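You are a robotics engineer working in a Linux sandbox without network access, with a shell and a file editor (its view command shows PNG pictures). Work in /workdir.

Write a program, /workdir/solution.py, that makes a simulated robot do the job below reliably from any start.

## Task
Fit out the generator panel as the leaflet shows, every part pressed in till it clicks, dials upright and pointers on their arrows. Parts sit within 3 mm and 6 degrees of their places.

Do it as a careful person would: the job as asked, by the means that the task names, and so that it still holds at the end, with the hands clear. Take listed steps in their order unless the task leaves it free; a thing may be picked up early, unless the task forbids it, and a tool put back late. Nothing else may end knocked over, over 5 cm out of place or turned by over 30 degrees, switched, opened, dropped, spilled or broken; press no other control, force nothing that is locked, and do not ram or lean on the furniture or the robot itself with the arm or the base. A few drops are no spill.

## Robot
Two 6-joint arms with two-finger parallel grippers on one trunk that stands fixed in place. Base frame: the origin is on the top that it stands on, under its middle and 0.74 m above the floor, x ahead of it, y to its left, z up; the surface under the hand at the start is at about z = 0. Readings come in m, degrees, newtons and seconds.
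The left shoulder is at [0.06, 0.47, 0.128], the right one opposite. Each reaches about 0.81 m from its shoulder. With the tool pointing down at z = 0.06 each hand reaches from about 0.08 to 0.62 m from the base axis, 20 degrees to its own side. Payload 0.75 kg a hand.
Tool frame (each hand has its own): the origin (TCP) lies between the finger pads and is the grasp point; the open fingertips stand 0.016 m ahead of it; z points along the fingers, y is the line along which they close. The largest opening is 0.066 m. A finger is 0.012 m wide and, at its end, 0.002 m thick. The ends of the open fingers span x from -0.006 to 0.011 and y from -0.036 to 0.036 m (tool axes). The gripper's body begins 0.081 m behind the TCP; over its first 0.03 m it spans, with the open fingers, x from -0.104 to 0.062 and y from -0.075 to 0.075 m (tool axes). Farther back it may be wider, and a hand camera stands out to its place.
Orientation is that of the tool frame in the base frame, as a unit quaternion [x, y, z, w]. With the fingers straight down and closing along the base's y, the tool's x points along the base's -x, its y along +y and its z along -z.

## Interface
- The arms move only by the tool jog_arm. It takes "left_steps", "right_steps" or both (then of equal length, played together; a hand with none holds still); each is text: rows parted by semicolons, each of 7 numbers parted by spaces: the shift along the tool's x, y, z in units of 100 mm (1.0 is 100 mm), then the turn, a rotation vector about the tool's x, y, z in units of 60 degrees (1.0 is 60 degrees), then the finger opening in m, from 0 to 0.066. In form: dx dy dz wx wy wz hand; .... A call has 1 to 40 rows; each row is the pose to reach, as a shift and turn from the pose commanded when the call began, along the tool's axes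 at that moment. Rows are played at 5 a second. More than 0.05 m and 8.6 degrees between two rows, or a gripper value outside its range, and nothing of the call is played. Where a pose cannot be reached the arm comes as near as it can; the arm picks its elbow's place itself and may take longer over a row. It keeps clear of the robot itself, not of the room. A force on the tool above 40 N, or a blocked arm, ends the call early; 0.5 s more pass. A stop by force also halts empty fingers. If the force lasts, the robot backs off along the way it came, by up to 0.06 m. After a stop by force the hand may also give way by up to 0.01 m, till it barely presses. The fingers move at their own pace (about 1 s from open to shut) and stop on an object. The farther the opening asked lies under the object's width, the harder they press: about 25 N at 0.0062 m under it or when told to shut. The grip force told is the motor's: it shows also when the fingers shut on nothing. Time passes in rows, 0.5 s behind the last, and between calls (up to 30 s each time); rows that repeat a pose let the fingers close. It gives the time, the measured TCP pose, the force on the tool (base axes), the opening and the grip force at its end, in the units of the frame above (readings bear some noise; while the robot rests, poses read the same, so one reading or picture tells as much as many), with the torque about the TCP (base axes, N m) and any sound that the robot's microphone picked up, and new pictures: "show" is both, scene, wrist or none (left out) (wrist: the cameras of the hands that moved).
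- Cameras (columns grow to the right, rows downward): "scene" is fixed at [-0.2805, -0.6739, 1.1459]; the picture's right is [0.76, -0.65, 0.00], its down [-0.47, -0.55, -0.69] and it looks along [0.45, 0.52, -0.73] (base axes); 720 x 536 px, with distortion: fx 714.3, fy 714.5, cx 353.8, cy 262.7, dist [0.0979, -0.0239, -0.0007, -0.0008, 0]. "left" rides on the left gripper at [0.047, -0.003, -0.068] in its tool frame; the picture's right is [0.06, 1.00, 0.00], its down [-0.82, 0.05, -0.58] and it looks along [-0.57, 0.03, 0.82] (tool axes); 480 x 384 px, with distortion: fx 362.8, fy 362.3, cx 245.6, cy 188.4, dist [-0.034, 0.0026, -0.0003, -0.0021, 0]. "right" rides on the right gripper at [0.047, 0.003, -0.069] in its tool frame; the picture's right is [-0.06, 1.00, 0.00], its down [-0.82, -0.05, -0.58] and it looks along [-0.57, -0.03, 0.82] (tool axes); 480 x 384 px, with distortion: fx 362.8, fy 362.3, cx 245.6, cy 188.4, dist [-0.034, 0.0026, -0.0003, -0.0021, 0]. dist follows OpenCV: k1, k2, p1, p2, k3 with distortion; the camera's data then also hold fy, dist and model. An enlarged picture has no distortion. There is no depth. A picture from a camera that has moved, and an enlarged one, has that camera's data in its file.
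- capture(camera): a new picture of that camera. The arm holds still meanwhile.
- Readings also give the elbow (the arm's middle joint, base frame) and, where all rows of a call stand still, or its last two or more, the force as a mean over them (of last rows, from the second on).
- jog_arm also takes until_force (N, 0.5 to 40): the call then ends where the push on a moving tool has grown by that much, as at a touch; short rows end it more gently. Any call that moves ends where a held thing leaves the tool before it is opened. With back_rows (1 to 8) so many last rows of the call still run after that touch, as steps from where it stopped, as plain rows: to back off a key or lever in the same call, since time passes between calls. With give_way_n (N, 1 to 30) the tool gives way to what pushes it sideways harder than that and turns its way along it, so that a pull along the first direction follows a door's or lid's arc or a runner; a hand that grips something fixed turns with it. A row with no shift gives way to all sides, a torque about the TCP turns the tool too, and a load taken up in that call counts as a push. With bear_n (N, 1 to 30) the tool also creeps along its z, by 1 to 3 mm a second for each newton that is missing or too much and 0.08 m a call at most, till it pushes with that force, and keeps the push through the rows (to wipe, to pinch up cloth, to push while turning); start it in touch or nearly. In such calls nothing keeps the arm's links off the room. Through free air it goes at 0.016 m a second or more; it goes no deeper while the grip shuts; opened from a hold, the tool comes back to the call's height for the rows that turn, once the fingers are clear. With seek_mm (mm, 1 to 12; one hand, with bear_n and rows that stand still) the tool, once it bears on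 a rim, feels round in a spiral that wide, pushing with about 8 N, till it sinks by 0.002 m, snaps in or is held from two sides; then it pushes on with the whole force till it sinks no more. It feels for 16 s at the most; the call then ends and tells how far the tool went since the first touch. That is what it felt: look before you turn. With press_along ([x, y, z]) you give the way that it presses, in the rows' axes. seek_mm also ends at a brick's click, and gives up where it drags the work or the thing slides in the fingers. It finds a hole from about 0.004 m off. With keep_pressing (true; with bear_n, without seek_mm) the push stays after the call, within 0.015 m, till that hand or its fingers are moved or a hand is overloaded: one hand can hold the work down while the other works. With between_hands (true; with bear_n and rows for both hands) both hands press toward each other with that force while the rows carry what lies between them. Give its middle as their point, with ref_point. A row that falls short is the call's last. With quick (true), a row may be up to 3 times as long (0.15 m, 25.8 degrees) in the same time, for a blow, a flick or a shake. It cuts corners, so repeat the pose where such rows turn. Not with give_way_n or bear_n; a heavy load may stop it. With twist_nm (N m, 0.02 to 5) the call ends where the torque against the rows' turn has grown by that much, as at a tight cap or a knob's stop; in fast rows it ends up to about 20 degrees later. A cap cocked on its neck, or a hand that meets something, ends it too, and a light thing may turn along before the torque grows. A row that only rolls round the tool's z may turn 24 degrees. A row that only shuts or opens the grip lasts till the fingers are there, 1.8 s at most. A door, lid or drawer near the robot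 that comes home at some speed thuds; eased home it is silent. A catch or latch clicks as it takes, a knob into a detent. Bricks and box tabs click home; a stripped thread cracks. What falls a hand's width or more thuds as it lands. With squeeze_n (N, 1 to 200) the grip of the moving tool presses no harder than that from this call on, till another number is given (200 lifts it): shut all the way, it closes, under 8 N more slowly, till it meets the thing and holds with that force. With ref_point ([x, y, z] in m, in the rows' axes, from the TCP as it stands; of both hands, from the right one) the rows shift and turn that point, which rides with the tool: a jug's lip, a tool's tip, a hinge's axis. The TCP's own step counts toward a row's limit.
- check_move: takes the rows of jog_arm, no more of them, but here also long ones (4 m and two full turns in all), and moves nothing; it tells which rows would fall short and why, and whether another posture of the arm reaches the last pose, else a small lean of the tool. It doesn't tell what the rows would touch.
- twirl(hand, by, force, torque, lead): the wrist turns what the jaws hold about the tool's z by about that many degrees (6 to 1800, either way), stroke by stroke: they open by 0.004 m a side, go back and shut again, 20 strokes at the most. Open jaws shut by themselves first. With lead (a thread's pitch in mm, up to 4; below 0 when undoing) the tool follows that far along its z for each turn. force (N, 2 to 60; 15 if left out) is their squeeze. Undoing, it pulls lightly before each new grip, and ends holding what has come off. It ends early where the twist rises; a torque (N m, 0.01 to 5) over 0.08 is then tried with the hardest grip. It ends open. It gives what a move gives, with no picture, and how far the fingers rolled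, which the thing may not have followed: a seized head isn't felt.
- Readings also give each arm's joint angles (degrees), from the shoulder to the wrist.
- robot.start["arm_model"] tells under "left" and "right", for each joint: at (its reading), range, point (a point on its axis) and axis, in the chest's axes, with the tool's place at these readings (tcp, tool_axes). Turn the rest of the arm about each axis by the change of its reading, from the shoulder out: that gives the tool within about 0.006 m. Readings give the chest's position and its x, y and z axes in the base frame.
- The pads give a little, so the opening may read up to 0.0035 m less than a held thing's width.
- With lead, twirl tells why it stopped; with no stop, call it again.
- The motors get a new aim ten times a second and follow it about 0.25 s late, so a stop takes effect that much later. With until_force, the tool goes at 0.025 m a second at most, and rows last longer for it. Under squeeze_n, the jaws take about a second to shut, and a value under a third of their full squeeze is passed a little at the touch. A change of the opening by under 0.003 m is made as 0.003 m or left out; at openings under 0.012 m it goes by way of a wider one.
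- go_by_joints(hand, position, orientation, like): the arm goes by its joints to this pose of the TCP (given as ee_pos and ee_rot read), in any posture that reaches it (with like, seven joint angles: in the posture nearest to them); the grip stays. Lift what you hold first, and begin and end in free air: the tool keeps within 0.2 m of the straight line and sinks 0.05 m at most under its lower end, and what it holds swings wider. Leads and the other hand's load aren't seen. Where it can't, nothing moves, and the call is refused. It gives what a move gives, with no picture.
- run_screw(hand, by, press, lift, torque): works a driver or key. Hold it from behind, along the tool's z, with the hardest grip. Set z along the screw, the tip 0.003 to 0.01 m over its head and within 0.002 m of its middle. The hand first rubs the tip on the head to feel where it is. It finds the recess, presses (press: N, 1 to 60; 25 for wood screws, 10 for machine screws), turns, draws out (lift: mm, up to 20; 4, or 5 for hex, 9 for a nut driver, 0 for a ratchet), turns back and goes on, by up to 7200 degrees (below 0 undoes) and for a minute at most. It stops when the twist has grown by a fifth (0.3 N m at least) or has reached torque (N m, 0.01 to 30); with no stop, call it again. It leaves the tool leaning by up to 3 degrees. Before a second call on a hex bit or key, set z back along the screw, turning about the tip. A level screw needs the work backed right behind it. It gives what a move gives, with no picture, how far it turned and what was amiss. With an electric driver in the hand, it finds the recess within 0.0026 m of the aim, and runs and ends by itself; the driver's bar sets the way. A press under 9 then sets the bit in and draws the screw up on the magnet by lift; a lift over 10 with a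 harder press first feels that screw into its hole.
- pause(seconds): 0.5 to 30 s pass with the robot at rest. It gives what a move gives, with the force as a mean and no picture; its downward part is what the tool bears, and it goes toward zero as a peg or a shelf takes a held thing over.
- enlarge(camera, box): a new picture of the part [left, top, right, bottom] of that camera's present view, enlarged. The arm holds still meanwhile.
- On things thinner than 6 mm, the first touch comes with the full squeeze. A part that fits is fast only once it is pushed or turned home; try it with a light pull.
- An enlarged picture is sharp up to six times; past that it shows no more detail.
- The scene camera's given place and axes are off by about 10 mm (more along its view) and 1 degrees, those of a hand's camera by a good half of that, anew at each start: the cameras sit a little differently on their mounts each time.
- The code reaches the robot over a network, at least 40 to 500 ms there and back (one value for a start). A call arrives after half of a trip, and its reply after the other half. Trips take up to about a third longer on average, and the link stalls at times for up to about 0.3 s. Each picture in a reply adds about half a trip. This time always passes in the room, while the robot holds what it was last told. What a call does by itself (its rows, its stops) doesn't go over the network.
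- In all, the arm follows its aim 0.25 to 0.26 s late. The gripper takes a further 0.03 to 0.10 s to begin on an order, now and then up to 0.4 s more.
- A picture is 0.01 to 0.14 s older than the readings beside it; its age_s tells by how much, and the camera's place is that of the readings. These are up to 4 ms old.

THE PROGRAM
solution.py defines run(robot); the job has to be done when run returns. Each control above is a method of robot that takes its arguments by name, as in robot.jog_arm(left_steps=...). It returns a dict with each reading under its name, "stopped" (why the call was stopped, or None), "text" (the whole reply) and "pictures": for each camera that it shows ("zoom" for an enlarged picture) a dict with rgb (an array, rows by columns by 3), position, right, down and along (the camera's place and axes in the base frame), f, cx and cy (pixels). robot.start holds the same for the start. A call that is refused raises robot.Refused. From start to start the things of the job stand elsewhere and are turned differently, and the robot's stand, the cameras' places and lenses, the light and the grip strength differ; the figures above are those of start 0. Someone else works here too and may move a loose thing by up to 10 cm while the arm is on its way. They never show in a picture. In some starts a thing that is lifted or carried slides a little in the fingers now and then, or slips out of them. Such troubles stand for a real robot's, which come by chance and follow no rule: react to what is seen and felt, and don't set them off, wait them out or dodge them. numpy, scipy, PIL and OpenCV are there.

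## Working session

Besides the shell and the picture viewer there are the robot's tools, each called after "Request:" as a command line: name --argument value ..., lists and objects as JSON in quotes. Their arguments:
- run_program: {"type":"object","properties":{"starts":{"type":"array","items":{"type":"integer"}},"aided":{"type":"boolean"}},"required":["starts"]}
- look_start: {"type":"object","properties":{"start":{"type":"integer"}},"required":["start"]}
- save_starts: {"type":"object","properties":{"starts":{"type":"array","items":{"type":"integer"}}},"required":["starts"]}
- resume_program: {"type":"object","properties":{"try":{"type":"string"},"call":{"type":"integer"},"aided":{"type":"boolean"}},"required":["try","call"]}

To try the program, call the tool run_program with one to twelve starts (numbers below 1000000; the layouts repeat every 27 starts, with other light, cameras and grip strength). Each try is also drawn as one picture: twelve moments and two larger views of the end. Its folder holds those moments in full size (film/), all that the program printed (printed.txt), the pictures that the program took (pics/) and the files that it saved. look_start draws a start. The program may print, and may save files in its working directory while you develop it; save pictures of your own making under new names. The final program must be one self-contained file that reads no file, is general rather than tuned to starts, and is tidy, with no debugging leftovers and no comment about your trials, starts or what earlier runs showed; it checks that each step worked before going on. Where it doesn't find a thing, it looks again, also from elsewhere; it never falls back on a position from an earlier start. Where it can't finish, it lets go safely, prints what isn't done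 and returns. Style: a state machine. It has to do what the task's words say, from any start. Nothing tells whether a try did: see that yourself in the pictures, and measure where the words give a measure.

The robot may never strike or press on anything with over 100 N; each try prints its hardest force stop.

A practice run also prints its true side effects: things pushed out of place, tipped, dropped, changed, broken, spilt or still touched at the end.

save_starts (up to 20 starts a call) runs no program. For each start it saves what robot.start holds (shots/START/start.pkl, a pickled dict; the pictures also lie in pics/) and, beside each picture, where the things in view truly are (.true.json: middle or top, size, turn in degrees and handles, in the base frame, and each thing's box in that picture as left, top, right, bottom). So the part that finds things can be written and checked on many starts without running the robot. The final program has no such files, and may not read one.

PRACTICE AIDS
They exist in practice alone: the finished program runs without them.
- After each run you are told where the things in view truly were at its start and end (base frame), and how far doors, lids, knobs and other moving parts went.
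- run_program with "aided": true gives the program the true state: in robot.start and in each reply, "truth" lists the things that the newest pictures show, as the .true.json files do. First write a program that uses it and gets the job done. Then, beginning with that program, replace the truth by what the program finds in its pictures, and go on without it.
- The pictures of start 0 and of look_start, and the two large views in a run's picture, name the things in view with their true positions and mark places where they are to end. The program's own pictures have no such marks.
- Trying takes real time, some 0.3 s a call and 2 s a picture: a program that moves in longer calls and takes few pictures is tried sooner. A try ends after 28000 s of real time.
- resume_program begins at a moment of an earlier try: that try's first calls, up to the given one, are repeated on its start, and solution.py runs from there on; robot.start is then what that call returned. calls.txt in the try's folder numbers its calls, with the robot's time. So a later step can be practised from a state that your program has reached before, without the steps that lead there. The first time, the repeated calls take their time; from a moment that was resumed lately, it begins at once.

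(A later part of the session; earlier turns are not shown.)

View /workdir/v/panel.png

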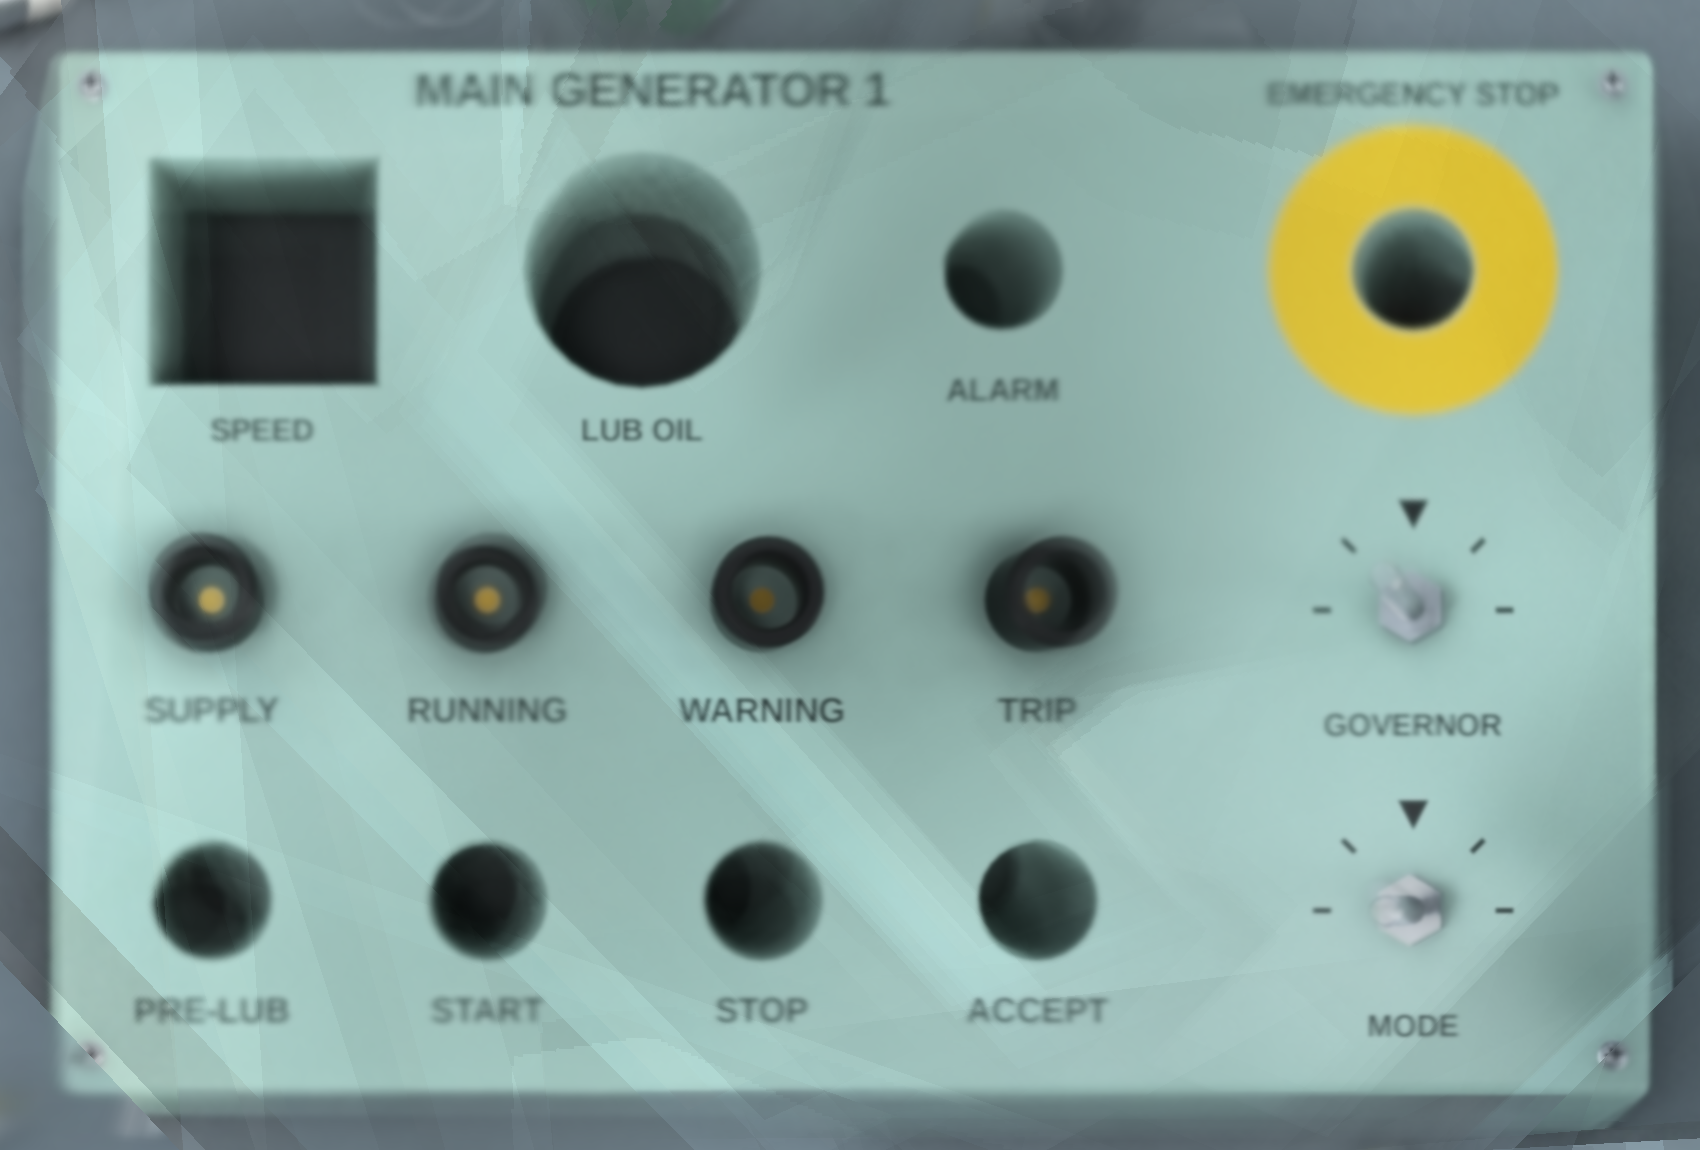

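```bash
cd /workdir; ls; ls src dev; wc -l src/*.py dev/*.py
```

```text
dev
pics
runs
shots
solution.py
src
start0
v
dev:
ba.py
ba2.pkl
ba2.py
bound.pkl
build.py
crop.py
draw.py
fing.pkl
fing0.py
fing1.py
fingfit.pkl
fr.py
harness.py
io_.py
kfit.py
kfit2.py
kfit3.py
kin.py
leaf0.py
lib0.py
mont.py
ortho.py
pnp.pkl
probe.py
probe2.py
ptrack.py
rect.py
sheet.py
stat.py
t_cal.py
t_kin.py
t_room.py
t_view.py
x_collect.py
x_probe.py

src:
a_geometry.py
b_shapes.py
c_view.py
e_room.py
f_arm.py
  127 src/a_geometry.py
  135 src/b_shapes.py
  169 src/c_view.py
  129 src/e_room.py
  134 src/f_arm.py
   30 dev/ba.py
   66 dev/ba2.py
    6 dev/build.py
    8 dev/crop.py
    6 dev/draw.py
   13 dev/fing0.py
   71 dev/fing1.py
   13 dev/fr.py
   31 dev/harness.py
   10 dev/io_.py
   30 dev/kfit.py
   19 dev/kfit2.py
   56 dev/kfit3.py
   20 dev/kin.py
   14 dev/leaf0.py
   20 dev/lib0.py
   13 dev/mont.py
   24 dev/ortho.py
   28 dev/probe.py
   15 dev/probe2.py
   79 dev/ptrack.py
   11 dev/rect.py
   13 dev/sheet.py
   21 dev/stat.py
   16 dev/t_cal.py
    5 dev/t_kin.py
   13 dev/t_room.py
   22 dev/t_view.py
   66 dev/x_collect.py
   24 dev/x_probe.py
 1457 total
```

```bash
cd /workdir; cat src/a_geometry.py src/b_shapes.py
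```

```text
"""Fits out the generator panel with two arms, guided by the cameras.

Lengths are in metres and angles in radians, unless a table says millimetres.
"""
import itertools

import cv2
import numpy as np
from scipy.optimize import least_squares
from scipy.spatial.transform import Rotation

MM = 0.001
DEG = np.pi / 180


class Trouble(Exception):
    """A step did not work; the message tells what was seen or felt."""


# ------------------------------------------------------------------ geometry

def turn(axis, angle):
    """Rotation matrices about the coordinate axis 0, 1 or 2."""
    angle = np.asarray(angle, float)
    i, j = (axis + 1) % 3, (axis + 2) % 3
    matrix = np.zeros(angle.shape + (3, 3))
    matrix[..., axis, axis] = 1
    matrix[..., i, i] = matrix[..., j, j] = np.cos(angle)
    matrix[..., j, i] = np.sin(angle)
    matrix[..., i, j] = -np.sin(angle)
    return matrix


def frame(place=(0, 0, 0), axes=np.eye(3)):
    """Poses as 4 x 4 matrices."""
    place = np.asarray(place, float)
    pose = np.zeros(np.broadcast_shapes(place.shape[:-1], axes.shape[:-2]) + (4, 4))
    pose[..., :3, :3], pose[..., :3, 3], pose[..., 3, 3] = axes, place, 1
    return pose


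def carry(pose, points):
    """Points given in a frame, in the axes that the frame stands in."""
    return points @ np.swapaxes(pose[..., :3, :3], -1, -2) + pose[..., None, :3, 3]


def nudged(pose, change):
    """The pose shifted by change[:3] and turned about its origin by change[3:]."""
    return frame(pose[:3, 3] + change[:3],
                 Rotation.from_rotvec(change[3:]).as_matrix() @ pose[:3, :3])


def change_to(goal, pose):
    """The change by which `nudged` takes the pose to the goal."""
    spin = Rotation.from_matrix(goal[..., :3, :3] @ np.swapaxes(pose[..., :3, :3], -1, -2))
    return np.concatenate([goal[..., :3, 3] - pose[..., :3, 3], spin.as_rotvec()], -1)


def raised(pose, height):
    return frame((0, 0, height)) @ pose


def length(vectors):
    return np.linalg.norm(vectors, axis=-1)


def unit(vectors):
    return vectors / np.maximum(length(vectors), 1e-12)[..., None]


def bearing(vector):
    return np.arctan2(vector[..., 1], vector[..., 0])


def wrapped(angle):
    return (angle + np.pi) % (2 * np.pi) - np.pi


def circle(count):
    angles = (np.arange(count) + .5) * 2 * np.pi / count
    return np.c_[np.cos(angles), np.sin(angles), np.zeros(count)]


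inverse = np.linalg.inv


# ---------------------------------------------------------------- kinematics

SHOULDER = {'left': np.array([.06, .47, .128]), 'right': np.array([.06, -.47, .128])}
UPPER_ARM, FOREARM, HAND = np.array([.05955, 0, .3]), .3, .1998
LOWEST = np.array([-165, -95, 17, -125, 12, -166]) * DEG
HIGHEST = np.array([165, 67, 172, 125, 121, 166]) * DEG
INWARD = {'left': -1, 'right': 1}
WAIST_TO_TRUNK = 75 * DEG


def tool_axes(heading, lean=0.):
    """Fingers down, camera looking toward the heading; a lean turns the camera downward."""
    return turn(2, heading) @ turn(1, np.pi + np.asarray(lean))


def links(side, joints):
    """The tool's pose, the elbow and the wrist at these joint angles."""
    waist, shoulder, bend, roll, pitch, twist = np.moveaxis(joints, -1, 0)
    upper = turn(2, waist) @ turn(1, shoulder)
    fore = upper @ turn(1, bend)
    hand = fore @ turn(2, roll) @ turn(1, pitch) @ turn(2, twist)
    elbow = SHOULDER[side] + upper @ UPPER_ARM
    wrist = elbow + FOREARM * fore[..., 2]
    return frame(wrist + HAND * hand[..., 2], hand), elbow, wrist


def joints_for(side, tool):
    """Joint angles for tool poses, and the angle by which they keep within their limits."""
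    reach = tool[..., :3, 3] - HAND * tool[..., :3, 2] - SHOULDER[side]
    upper, crook = length(UPPER_ARM), np.arctan2(UPPER_ARM[0], UPPER_ARM[2])
    cosine = (length(reach) ** 2 - upper ** 2 - FOREARM ** 2) / (2 * upper * FOREARM)
    fold = np.arccos(np.clip(cosine, -1, 1))
    slope = (np.arctan2(length(reach[..., :2]), reach[..., 2])
             - np.arctan2(FOREARM * np.sin(fold), upper + FOREARM * np.cos(fold)))
    waist = bearing(reach)
    hand = turn(1, -slope - fold) @ turn(2, -waist) @ tool[..., :3, :3]
    joints = np.stack([waist, slope - crook, fold + crook, bearing(hand[..., 2]),
                       np.arccos(np.clip(hand[..., 2, 2], -1, 1)),
                       np.arctan2(hand[..., 2, 1], -hand[..., 2, 0])], -1)
    within = np.minimum(joints - LOWEST, HIGHEST - joints).min(-1)
    return joints, np.minimum(within, WAIST_TO_TRUNK - INWARD[side] * waist)
from a_geometry import *  # build: drop


# -------------------------------------------------------------------- shapes

class Solid:
    """A round or square body, given by rows of (height, half width, paint up to there) in mm."""

    def __init__(self, *profile, square=False):
        self.z = np.array([0] + [row[0] for row in profile]) * MM
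        self.r = np.array([0] + [row[1] for row in profile]) * MM
        self.paints = [row[2] for row in profile]
        self.square, self.height, self.radius = square, self.z.max(), self.r.max()
        rings = [self.ring(z, r) for z, r in zip(self.z, self.r) if r > 0]
        self.rims = tuple(np.vstack(column) for column in zip(*rings))

    def ring(self, z, r, spacing=2.5 * MM):
        """Points round the body at one height, and the way the ring runs at each."""
        out = circle(4 * int(np.clip(1.6 * r / spacing, 3, 14)))
        along = out @ turn(2, -np.pi / 2)
        if self.square:
            out = out / np.abs(out).max(1, keepdims=True)
            along = np.trunc(along / np.abs(along).max(1, keepdims=True))
        return out * r + (0, 0, z), along

    def contains(self, points):
        across = np.abs(points[..., :2]).max(-1) if self.square else length(points[..., :2])
        return across < np.interp(points[..., 2], self.z, self.r, left=0, right=0) - .2 * MM

    def hides(self, points, eye):
        steps = np.geomspace(.8 * MM, 90 * MM, 26)[:, None]
        return self.contains(points[:, None] + steps * unit(eye - points)[:, None]).any(1)

    def edges(self, eye):
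        """Points and directions of the rims and flanks that show from the eye."""
        points, tangents = [self.rims[0]], [self.rims[1]]
        for z0, z1, r0, r1 in zip(self.z, self.z[1:], self.r, self.r[1:]):
            count = int((z1 - z0) / (2.5 * MM))
            grazing = (r0 + (r1 - r0) * (eye[2] - z0) / max(z1 - z0, 1e-6)) / length(eye[:2])
            if count == 0 or abs(grazing) >= 1 and not self.square:
                continue
            outs = (circle(4) * np.sqrt(2) if self.square else
                    turn(2, bearing(eye) + np.array([-1, 1]) * np.arccos(grazing))[..., 0])
            for out in outs:
                foot, run = out * r0 + (0, 0, z0), out * (r1 - r0) + (0, 0, z1 - z0)
                points.append(foot + (np.arange(count)[:, None] + .5) / count * run)
                tangents.append(np.tile(unit(run), (count, 1)))
        points, tangents = np.vstack(points), np.vstack(tangents)
        shown = ~self.hides(points, eye)
        return points[shown], tangents[shown]


def strokes(corners, spacing):
    """Points along a line through the corners, and its direction at each."""
    points, tangents = [], []
    for start, end in zip(corners, corners[1:]):
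        count = max(2, int(length(end - start) / spacing))
        points.append(start + (np.arange(count)[:, None] + 1) / (count + 1) * (end - start))
        tangents.append(np.tile(unit(end - start), (count, 1)))
    return np.vstack(points), np.vstack(tangents)


class Fingers:
    """The outline of the two fingers as the hand's own camera sees it, in the tool frame."""

    RIM = np.array([[13.2, 11.34, -6.1], [8.82, 1.42, 15.93], [8.73, 0, 15.93],
                    [-1.22, 0, 16.01], [-17.97, 4.72, -29.86]]) * MM
    ROOT = np.array([[30, 34, -40], [30, 6, -40], [-22, 6, -42], [-22, 34, -42]]) * MM

    def __init__(self, opening):
        def pair(points):
            return [(points + (0, opening / 2, 0)) * (1, side, 1) for side in (-1, 1)]
        self.rims, self.hulls = pair(self.RIM), pair(np.vstack([self.RIM, self.ROOT]))

    def edges(self, _eye):
        return tuple(map(np.vstack, zip(*(strokes(rim, 1.2 * MM) for rim in self.rims))))


# --------------------------------------------------------------------- panel

PANEL_TOP = 50 * MM
PANEL_HALF = np.array([160, 105]) * MM
COLUMNS = (-127.5, -72.5, -17.5, 37.5)
HOLDER = Solid((0, 10.5, 'black'), (11, 10.5, 'black'), (11, 7, 'black'), (11, 0, 'black'))
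SHAFT = Solid((0, 6, 'steel'), (2, 6, 'steel'), (2, 3, 'steel'), (16, 3, 'steel'), (16, 0, 'steel'))
HOLES = ([(-117.5, 61, 22.75, True), (-41.5, 61, 23.25, False), (31, 61, 11.75, False),
          (113, 61, 11.75, False)] + [(x, -65, 11.75, False) for x in COLUMNS])
YELLOW_RING = (113, 61, 28.6, False)


class Panel:
    """The panel with what stands on it. Its frame lies in the middle of its top face."""

    def __init__(self):
        self.pose = None
        self.standing = [(HOLDER, frame((x * MM, -5 * MM, 0))) for x in COLUMNS]
        self.standing += [(SHAFT, frame((113 * MM, y * MM, 0))) for y in (-7, -67)]
        corners = np.array([[1, 1], [-1, 1], [-1, -1], [1, -1], [1, 1]]) * PANEL_HALF
        self.corners = np.c_[corners, np.zeros(5)]
        lines = [strokes(self.corners, 8 * MM)]
        for x, y, half, square in HOLES + [YELLOW_RING]:
            points, tangents = Solid((0, half, None), square=square).rims
            lines.append((points + (x * MM, y * MM, 0), tangents))
        self.flat = tuple(map(np.vstack, zip(*lines)))

    def edges(self, eye):
        points, tangents = [self.flat[0]], [self.flat[1]]
        for solid, pose in self.standing:
            own, along = solid.edges(carry(inverse(pose), eye)[0])
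            own = carry(pose, own)
            above = own[:, 2] > MM
            points.append(own[above])
            tangents.append(along[above] @ pose[:3, :3].T)
        points, tangents = np.vstack(points), np.vstack(tangents)
        shown = np.ones(len(points), bool)
        for solid, pose in self.standing:
            near = length(points - pose[:3, 3]) < solid.radius + 60 * MM
            back = inverse(pose)
            shown[near] &= ~solid.hides(carry(back, points[near]), carry(back, eye)[0])
        return points[shown], tangents[shown]

    def sketch(self, places):
        """The colours that the panel and the table round it roughly have at these places."""
        colours = np.full(places.shape, (95, 105, 112), np.float32)
        colours[(np.abs(places[..., :2]) < PANEL_HALF).all(-1)] = (150, 185, 168)
        marks = [(YELLOW_RING, (220, 180, 40))] + [(hole, (70, 85, 78)) for hole in HOLES]
        for (x, y, half, square), colour in marks:
            away = np.abs(places[..., :2] / MM - (x, y))
            colours[(away.max(-1) if square else length(away)) < half] = colour
        for solid, pose in self.standing:
            colours[length(places[..., :2] - pose[:2, 3]) < solid.radius] = PAINTS[solid.paints[-1]]
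        return colours


PAINTS = {'black': (40, 40, 42), 'steel': (150, 152, 155)}
```

```bash
cd /workdir; cat src/c_view.py src/e_room.py
```

```text
from b_shapes import *  # build: drop


# ------------------------------------------------------------------ pictures

def camera_pose(picture):
    axes = np.c_[picture['right'], picture['down'], picture['along']]
    return frame(picture['position'], Rotation.from_matrix(axes).as_matrix())


def sample(image, pixels, border=cv2.BORDER_REPLICATE):
    """The image's values at pixels, an array of any shape with column and row last."""
    flat = np.clip(pixels.reshape(-1, 2), -1e4, 1e4).astype(np.float32)
    padded = np.zeros((len(flat) // 512 + 1, 512, 2), np.float32)
    padded.reshape(-1, 2)[:len(flat)] = flat
    values = cv2.remap(image, padded, None, cv2.INTER_LINEAR, borderMode=border)
    return values.reshape(-1, *image.shape[2:])[:len(flat)].reshape(
        pixels.shape[:-1] + image.shape[2:])


class View:
    """A picture without distortion, and the pose of the camera that took it."""

    def __init__(self, picture, pose):
        self.pose, self.focal = pose, picture['f']
        self.centre = np.array([picture['cx'], picture['cy']])
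        self.rgb = cv2.GaussianBlur(picture['rgb'].astype(np.float32), (0, 0), .7)
        self.clear = np.ones(self.rgb.shape[:2], np.float32)
        across, down = (cv2.Sobel(self.rgb, -1, *order, scale=1 / 8) for order in ((1, 0), (0, 1)))
        xx, yy, xy = (across * across).mean(2), (down * down).mean(2), (across * down).mean(2)
        self.grain = cv2.GaussianBlur(np.dstack([xx - yy, 2 * xy]) / (xx + yy + 5)[..., None],
                                      (0, 0), .7)

    @property
    def eye(self):
        return self.pose[:3, 3]

    def project(self, points):
        local = (points - self.eye) @ self.pose[:3, :3]
        return local[..., :2] / np.maximum(local[..., 2:], MM) * self.focal + self.centre

    def rays(self, pixels):
        flat = (pixels - self.centre) / self.focal
        return np.concatenate([flat, np.ones_like(flat[..., :1])], -1) @ self.pose[:3, :3].T

    def meet(self, pixels, height):
        """Where the lines of sight through these pixels come down to the height."""
        rays = self.rays(pixels)
        return self.eye + rays * (height - self.eye[2]) / np.minimum(rays[..., 2:], -1e-3)

    def sees(self, pixels):
        return sample(self.clear, pixels, cv2.BORDER_CONSTANT) > .99

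    def hull(self, points):
        """A mask of what the convex body round these points covers."""
        mask = np.zeros(self.clear.shape, np.uint8)
        pixels = np.clip(self.project(points), -3e3, 3e3).round().astype(np.int32)
        return cv2.fillConvexPoly(mask, cv2.convexHull(pixels), 1)

    def cover(self, points, margin=4):
        """Leave out what the convex body round these points hides."""
        self.clear[cv2.dilate(self.hull(points), np.ones((2 * margin + 1,) * 2)) > 0] = 0

    def trace(self, body, pose):
        """The body's visible edges: their points, their pixels and the pixels' normals."""
        points, tangents = body.edges(carry(inverse(pose), self.eye)[0])
        points = carry(pose, points)
        pixels = self.project(points)
        along = unit(self.project(points + .1 * MM * tangents @ pose[:3, :3].T) - pixels)
        seen = self.sees(pixels)
        return points[seen], pixels[seen], along[seen, ::-1] * (1, -1)

    def best_shift(self, body, pose, reach):
        """The shift in pixels at which the body's edges fit best, and how well (0 to 1)."""
        _, pixels, normals = self.trace(body, pose)
        if len(pixels) < 12:
            return 0., np.zeros(2)
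        steps = np.arange(-reach, reach + 1, 1 + reach // 12)
        shifts = np.stack(np.meshgrid(steps, steps), -1).reshape(-1, 2)
        wanted = np.c_[normals[:, 0] ** 2 - normals[:, 1] ** 2, 2 * normals.prod(1)]
        found = sample(self.grain, pixels + shifts[:, None], cv2.BORDER_CONSTANT)
        scores = np.einsum('spk,pk->s', found, wanted) / (len(pixels) + 5)
        return scores.max(), shifts[scores.argmax()]

    def edge_offsets(self, pixels, normals, reach):
        """How far along its normal the picture's edge lies from each pixel, where there is one."""
        steps = np.arange(-reach - 1, reach + 1.1, .5)
        lines = pixels[:, None] + steps[:, None] * normals[:, None]
        aside = normals[:, None, ::-1] * (1, -1)
        colours = sum(sample(self.rgb, lines + k * aside) for k in (-1.5, 0, 1.5)) / 3
        slope = length(colours[:, 2:] - colours[:, :-2]) / np.sqrt(3)
        left, middle, right = slope[:, :-2], slope[:, 1:-1], slope[:, 2:]
        peaks = (middle >= left) & (middle > right) & (middle > 1.5)
        appeal = peaks * np.sqrt(middle) * np.exp(-(steps[2:-2] / reach) ** 2)
        best = np.arange(len(pixels)), appeal.argmax(1)
        bend = np.minimum(left[best] - 2 * middle[best] + right[best], -1e-6)
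        return steps[2:-2][best[1]] + (left[best] - right[best]) / (4 * bend), peaks[best]

    def fit(self, body, start, doubt, reaches=(4, 3, 2, 2), axes=np.eye(3), prior=None):
        """Move the body so that its edges lie on the picture's.

        `doubt` tells how far the prior pose may be off: three shifts and three turns along
        the axes. Gives the pose, its information matrix and the share of edges found.
        """
        spread = np.kron(np.eye(2), axes) / doubt
        belief, prior, pose = spread @ spread.T, start if prior is None else prior, start
        information, share = belief, 0.
        for reach in reaches:
            points, pixels, normals = self.trace(body, pose)
            if len(points) < 12:
                return pose, belief, 0.
            offsets, found = self.edge_offsets(pixels, normals, reach)
            pull = np.stack([((self.project(points + step) - pixels) * normals).sum(1)
                             for step in np.eye(3) * 1e-5], 1) / 1e-5
            jacobian = np.c_[pull, np.cross(points - pose[:3, 3], pull)]
            change = np.zeros(6)
            for scale in np.geomspace(reach, reach / 4, 5):
                weights = 2 * found / (1 + ((offsets - jacobian @ change) / scale) ** 2) ** 2
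                information = (jacobian.T * weights) @ jacobian + belief
                change = np.linalg.solve(information, jacobian.T @ (weights * offsets)
                                         + belief @ change_to(prior, pose))
            pose = nudged(pose, change)
            share = np.mean(found & (np.abs(offsets - jacobian @ change) < 1))
        return pose, information, share


def doubt(shift_mm, turn_degrees):
    return np.r_[np.broadcast_to(shift_mm, 3) * MM, np.broadcast_to(turn_degrees, 3) * DEG]


def find_fingers(view, opening):
    """The tool's pose from the outline of its fingers, in a view that stands in the tool frame."""
    fingers, tries = Fingers(opening), []
    for depth in np.arange(-20, 21, 2.5) * MM:
        pose = frame(depth * view.pose[:3, 2])
        score, shift = view.best_shift(fingers, pose, 46)
        tip = carry(pose, Fingers.RIM[2] * (1, 0, 1))[0]
        distance = (tip - view.eye) @ view.pose[:3, 2]
        tries.append((score, nudged(pose, np.r_[view.pose[:3, :2] @ shift * distance / view.focal,
                                                0, 0, 0])))
    fits = [view.fit(fingers, pose, doubt(15, 1.5), (14, 10, 6, 4, 3, 2, 2))
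            for _, pose in sorted(tries, key=lambda entry: -entry[0])[:5]]
    return max(fits, key=lambda fit: fit[2])


def match_panel(view, panel, guess, span, turns):
    """The pose near the guess at which the picture looks most like the panel."""
    cell = 3 * MM

    def places(half):
        x, y = (np.arange(-count, count + 1) * cell for count in (half / cell).astype(int))
        return np.stack(np.broadcast_arrays(x, y[:, None], 0.), -1)

    sketch = cv2.GaussianBlur(panel.sketch(places(PANEL_HALF + 15 * MM)), (0, 0), .8)
    grid, best = places(PANEL_HALF + 15 * MM + span), (-1, guess)
    for angle in turns:
        pose = guess @ frame(axes=turn(2, angle))
        pixels = view.project(grid @ pose[:3, :3].T + pose[:3, 3])
        flat, seen = sample(view.rgb, pixels), view.sees(pixels)
        if not seen.any():
            continue
        flat[~seen] = flat[seen].mean(0)
        scores = cv2.matchTemplate(flat, sketch, cv2.TM_CCOEFF)
        _, score, _, corner = cv2.minMaxLoc(scores * np.sqrt(np.maximum(
            cv2.matchTemplate(flat, sketch, cv2.TM_CCOEFF_NORMED), 0)))
        if score > best[0]:
            shift = (np.array(corner) - (np.array(scores.shape[::-1]) - 1) / 2) * cell
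            best = score, pose @ frame((*shift, 0))
    return best[1]
from c_view import *  # build: drop


# ---------------------------------------------------------------------- room

CELL = 2.5 * MM
CORNER = np.array([-.16, -.72])
PLACES = np.stack(np.broadcast_arrays(CORNER[0] + CELL * np.arange(400)[:, None],
                                      CORNER[1] + CELL * np.arange(600), 0.), -1).astype(np.float32)
LEVELS = np.r_[0:96:4, 96:420:12] * MM
FARTHEST = 70 * MM
BOARD_SLOPE, BOARD_TOP = 2.1, .29

# Balls that make up the hand: x, y, z in the tool frame and radius, in mm.
# A finger's y counts from its pad; the body's radii include a margin.
FINGER_BALLS = np.array([
    (-4, 1.5, 14, 2), (2, 1.5, 14, 2), (8, 1.5, 14, 2), (-5, 3, 4, 3), (11, 3, 4, 3),
    (-8, 6, -8, 5), (13, 6, -8, 5), (-11, 10, -20, 7), (16, 10, -20, 7), (-13, 14, -34, 10),
    (20, 14, -34, 10), (-12, 18, -48, 13), (21, 18, -48, 13), (2, 18, -62, 18)]) * MM
BODY_BALLS = np.array(
    [(6, y, -88, 30) for y in (-60, -30, 0, 30, 60)]
    + [(x, y, z, 22) for x, z in ((-95, -114), (-68, -124)) for y in (-12, 12)]
    + [(52, 0, -76, 19), (-15, 0, -122, 42), (0, 0, -165, 48), (0, 0, -200, 48)]) * MM
FOREARM_RADIUS = 45 * MM


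def mounts():
    """The heights of the robot's own feet and post."""
    heights = np.where(length(PLACES[..., :2]) < 52 * MM, .05, 0)
    heights[length(PLACES[..., :2]) < 36 * MM] = LEVELS[-1]
    for shoulder in SHOULDER.values():
        away = PLACES[..., :2] - shoulder[:2]
        heights[length(away) < .11] = .03
        heights[(away[..., 0] < 0) & (np.abs(away[..., 1]) < .055)] = .08
        heights[length(away) < .075] = .16
    return heights


def board_heights(foot, angle, left, right):
    """The heights of a leaflet that leans back from a line through (foot, 0)."""
    behind = (PLACES[..., 0] - foot) * np.cos(angle) + PLACES[..., 1] * np.sin(angle)
    along = PLACES[..., 1] * np.cos(angle) - (PLACES[..., 0] - foot) * np.sin(angle)
    return np.clip(behind * BOARD_SLOPE, 0, BOARD_TOP) * ((along < left) & (along > right))


def cells(points):
    """The map's row and column at each point."""
    index = ((points[..., :2] - CORNER) / CELL + .5).astype(int)
    return tuple(np.clip(index[..., k], 0, PLACES.shape[k] - 1) for k in (0, 1))


def stamp(heights, points):
    """Raise the map under the convex body round these points to its top."""
    mask = np.zeros(heights.shape, np.uint8)
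    cv2.fillConvexPoly(mask, cv2.convexHull(np.stack(cells(points)[::-1], -1).astype(np.int32)), 1)
    np.maximum(heights, mask * points[:, 2].max(), out=heights)


class Room:
    """Tells how far places and arms are from what stands on the table."""

    def __init__(self, heights):
        flat = [cv2.distanceTransform((heights <= level).astype(np.uint8), cv2.DIST_L2, 5)
                for level in LEVELS]
        flat = [np.clip((layer - .5) * np.float32(CELL), 0, FARTHEST) ** 2 for layer in flat]
        self.gaps = np.empty((len(LEVELS),) + heights.shape, np.uint8)
        for k, level in enumerate(LEVELS):
            nearest = flat[k].copy()
            for under in range(k):
                rise = np.float32(level - LEVELS[under + 1])
                if rise < FARTHEST:
                    np.minimum(nearest, flat[under] + rise ** 2, out=nearest)
            self.gaps[k] = np.sqrt(nearest) / MM + .5

    def gap(self, points):
        level = np.maximum(np.searchsorted(LEVELS, points[..., 2]) - 1, 0)
        return self.gaps[(level, *cells(points))] * MM

    def clearance(self, side, joints, opening, load=np.zeros((0, 4))):
        """How near the arm, with a load of balls in its hand, comes to anything."""
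        tool, elbow, wrist = links(side, joints)
        finger = FINGER_BALLS + (0, opening / 2, 0, 0)
        balls = np.vstack([BODY_BALLS, finger, finger * (1, -1, 1, 1), load])
        centres = carry(tool, balls[:, :3])
        nearest = (self.gap(centres) - balls[:, 3]).min(-1)
        table = (centres[..., :len(BODY_BALLS), 2] - BODY_BALLS[:, 3]).min(-1)
        forearm = wrist[..., None, :] + np.c_[[.2, .4, .6]] * (elbow - wrist)[..., None, :]
        return np.min([nearest, table, self.gap(forearm).min(-1) - FOREARM_RADIUS], 0)


def densely(path, step=1.5 * DEG):
    """The path through joint space, filled in."""
    pieces = [np.linspace(a, b, 2 + int(np.abs(b - a).max() / step))[1:]
              for a, b in zip(path, path[1:])]
    return np.vstack([path[0]] + pieces)


def aloft(side, joints, height, reach):
    """The nearest posture with the tool at least that high and at most that far out."""
    tool = links(side, joints)[0]
    tool[2, 3] = max(tool[2, 3], height)
    out = unit((tool[:3, 3] - SHOULDER[side]) * (1, 1, 0))
    far = (tool[:3, 3] - SHOULDER[side]) @ out
    ins = max(0, far - reach) + np.arange(0, .15, .01)
    options, margins = joints_for(side, frame(-ins[:, None] * out) @ tool)
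    usable = (margins > 0) & (np.abs(options - joints).max(1) < 80 * DEG)
    return options[usable.argmax()] if usable.any() else joints


def route(room, side, start, goal, opening, load):
    """A short way through joint space that keeps clear of everything."""
    ways = [[start, goal]] + [
        [start, aloft(side, start, height, reach), aloft(side, goal, height, reach), goal]
        for reach in (.6, .42, .3) for height in (.12, .16, .21, .27)]
    best = -np.inf, None
    for way in ways:
        path = densely(way)
        gaps = room.clearance(side, path, opening, load)
        tips = links(side, path)[0][:, :3, 3]
        wanted = np.minimum.reduce([np.full(len(path), 20 * MM)] + [
            gaps[end] - 3 * MM + .12 * length(tips - tips[end]) for end in (0, -1)])
        shortfall = min((gaps - wanted).min(), tips[:, 2].min() - tips[[0, -1], 2].min() + .01)
        if shortfall >= 0:
            return way
        if shortfall > best[0] and gaps.min() >= min(gaps[0], gaps[-1], 8 * MM) - 2 * MM:
            best = shortfall, way
    if best[1] is None:
        raise Trouble(f'no free way for the {side} arm')
    return best[1]
```

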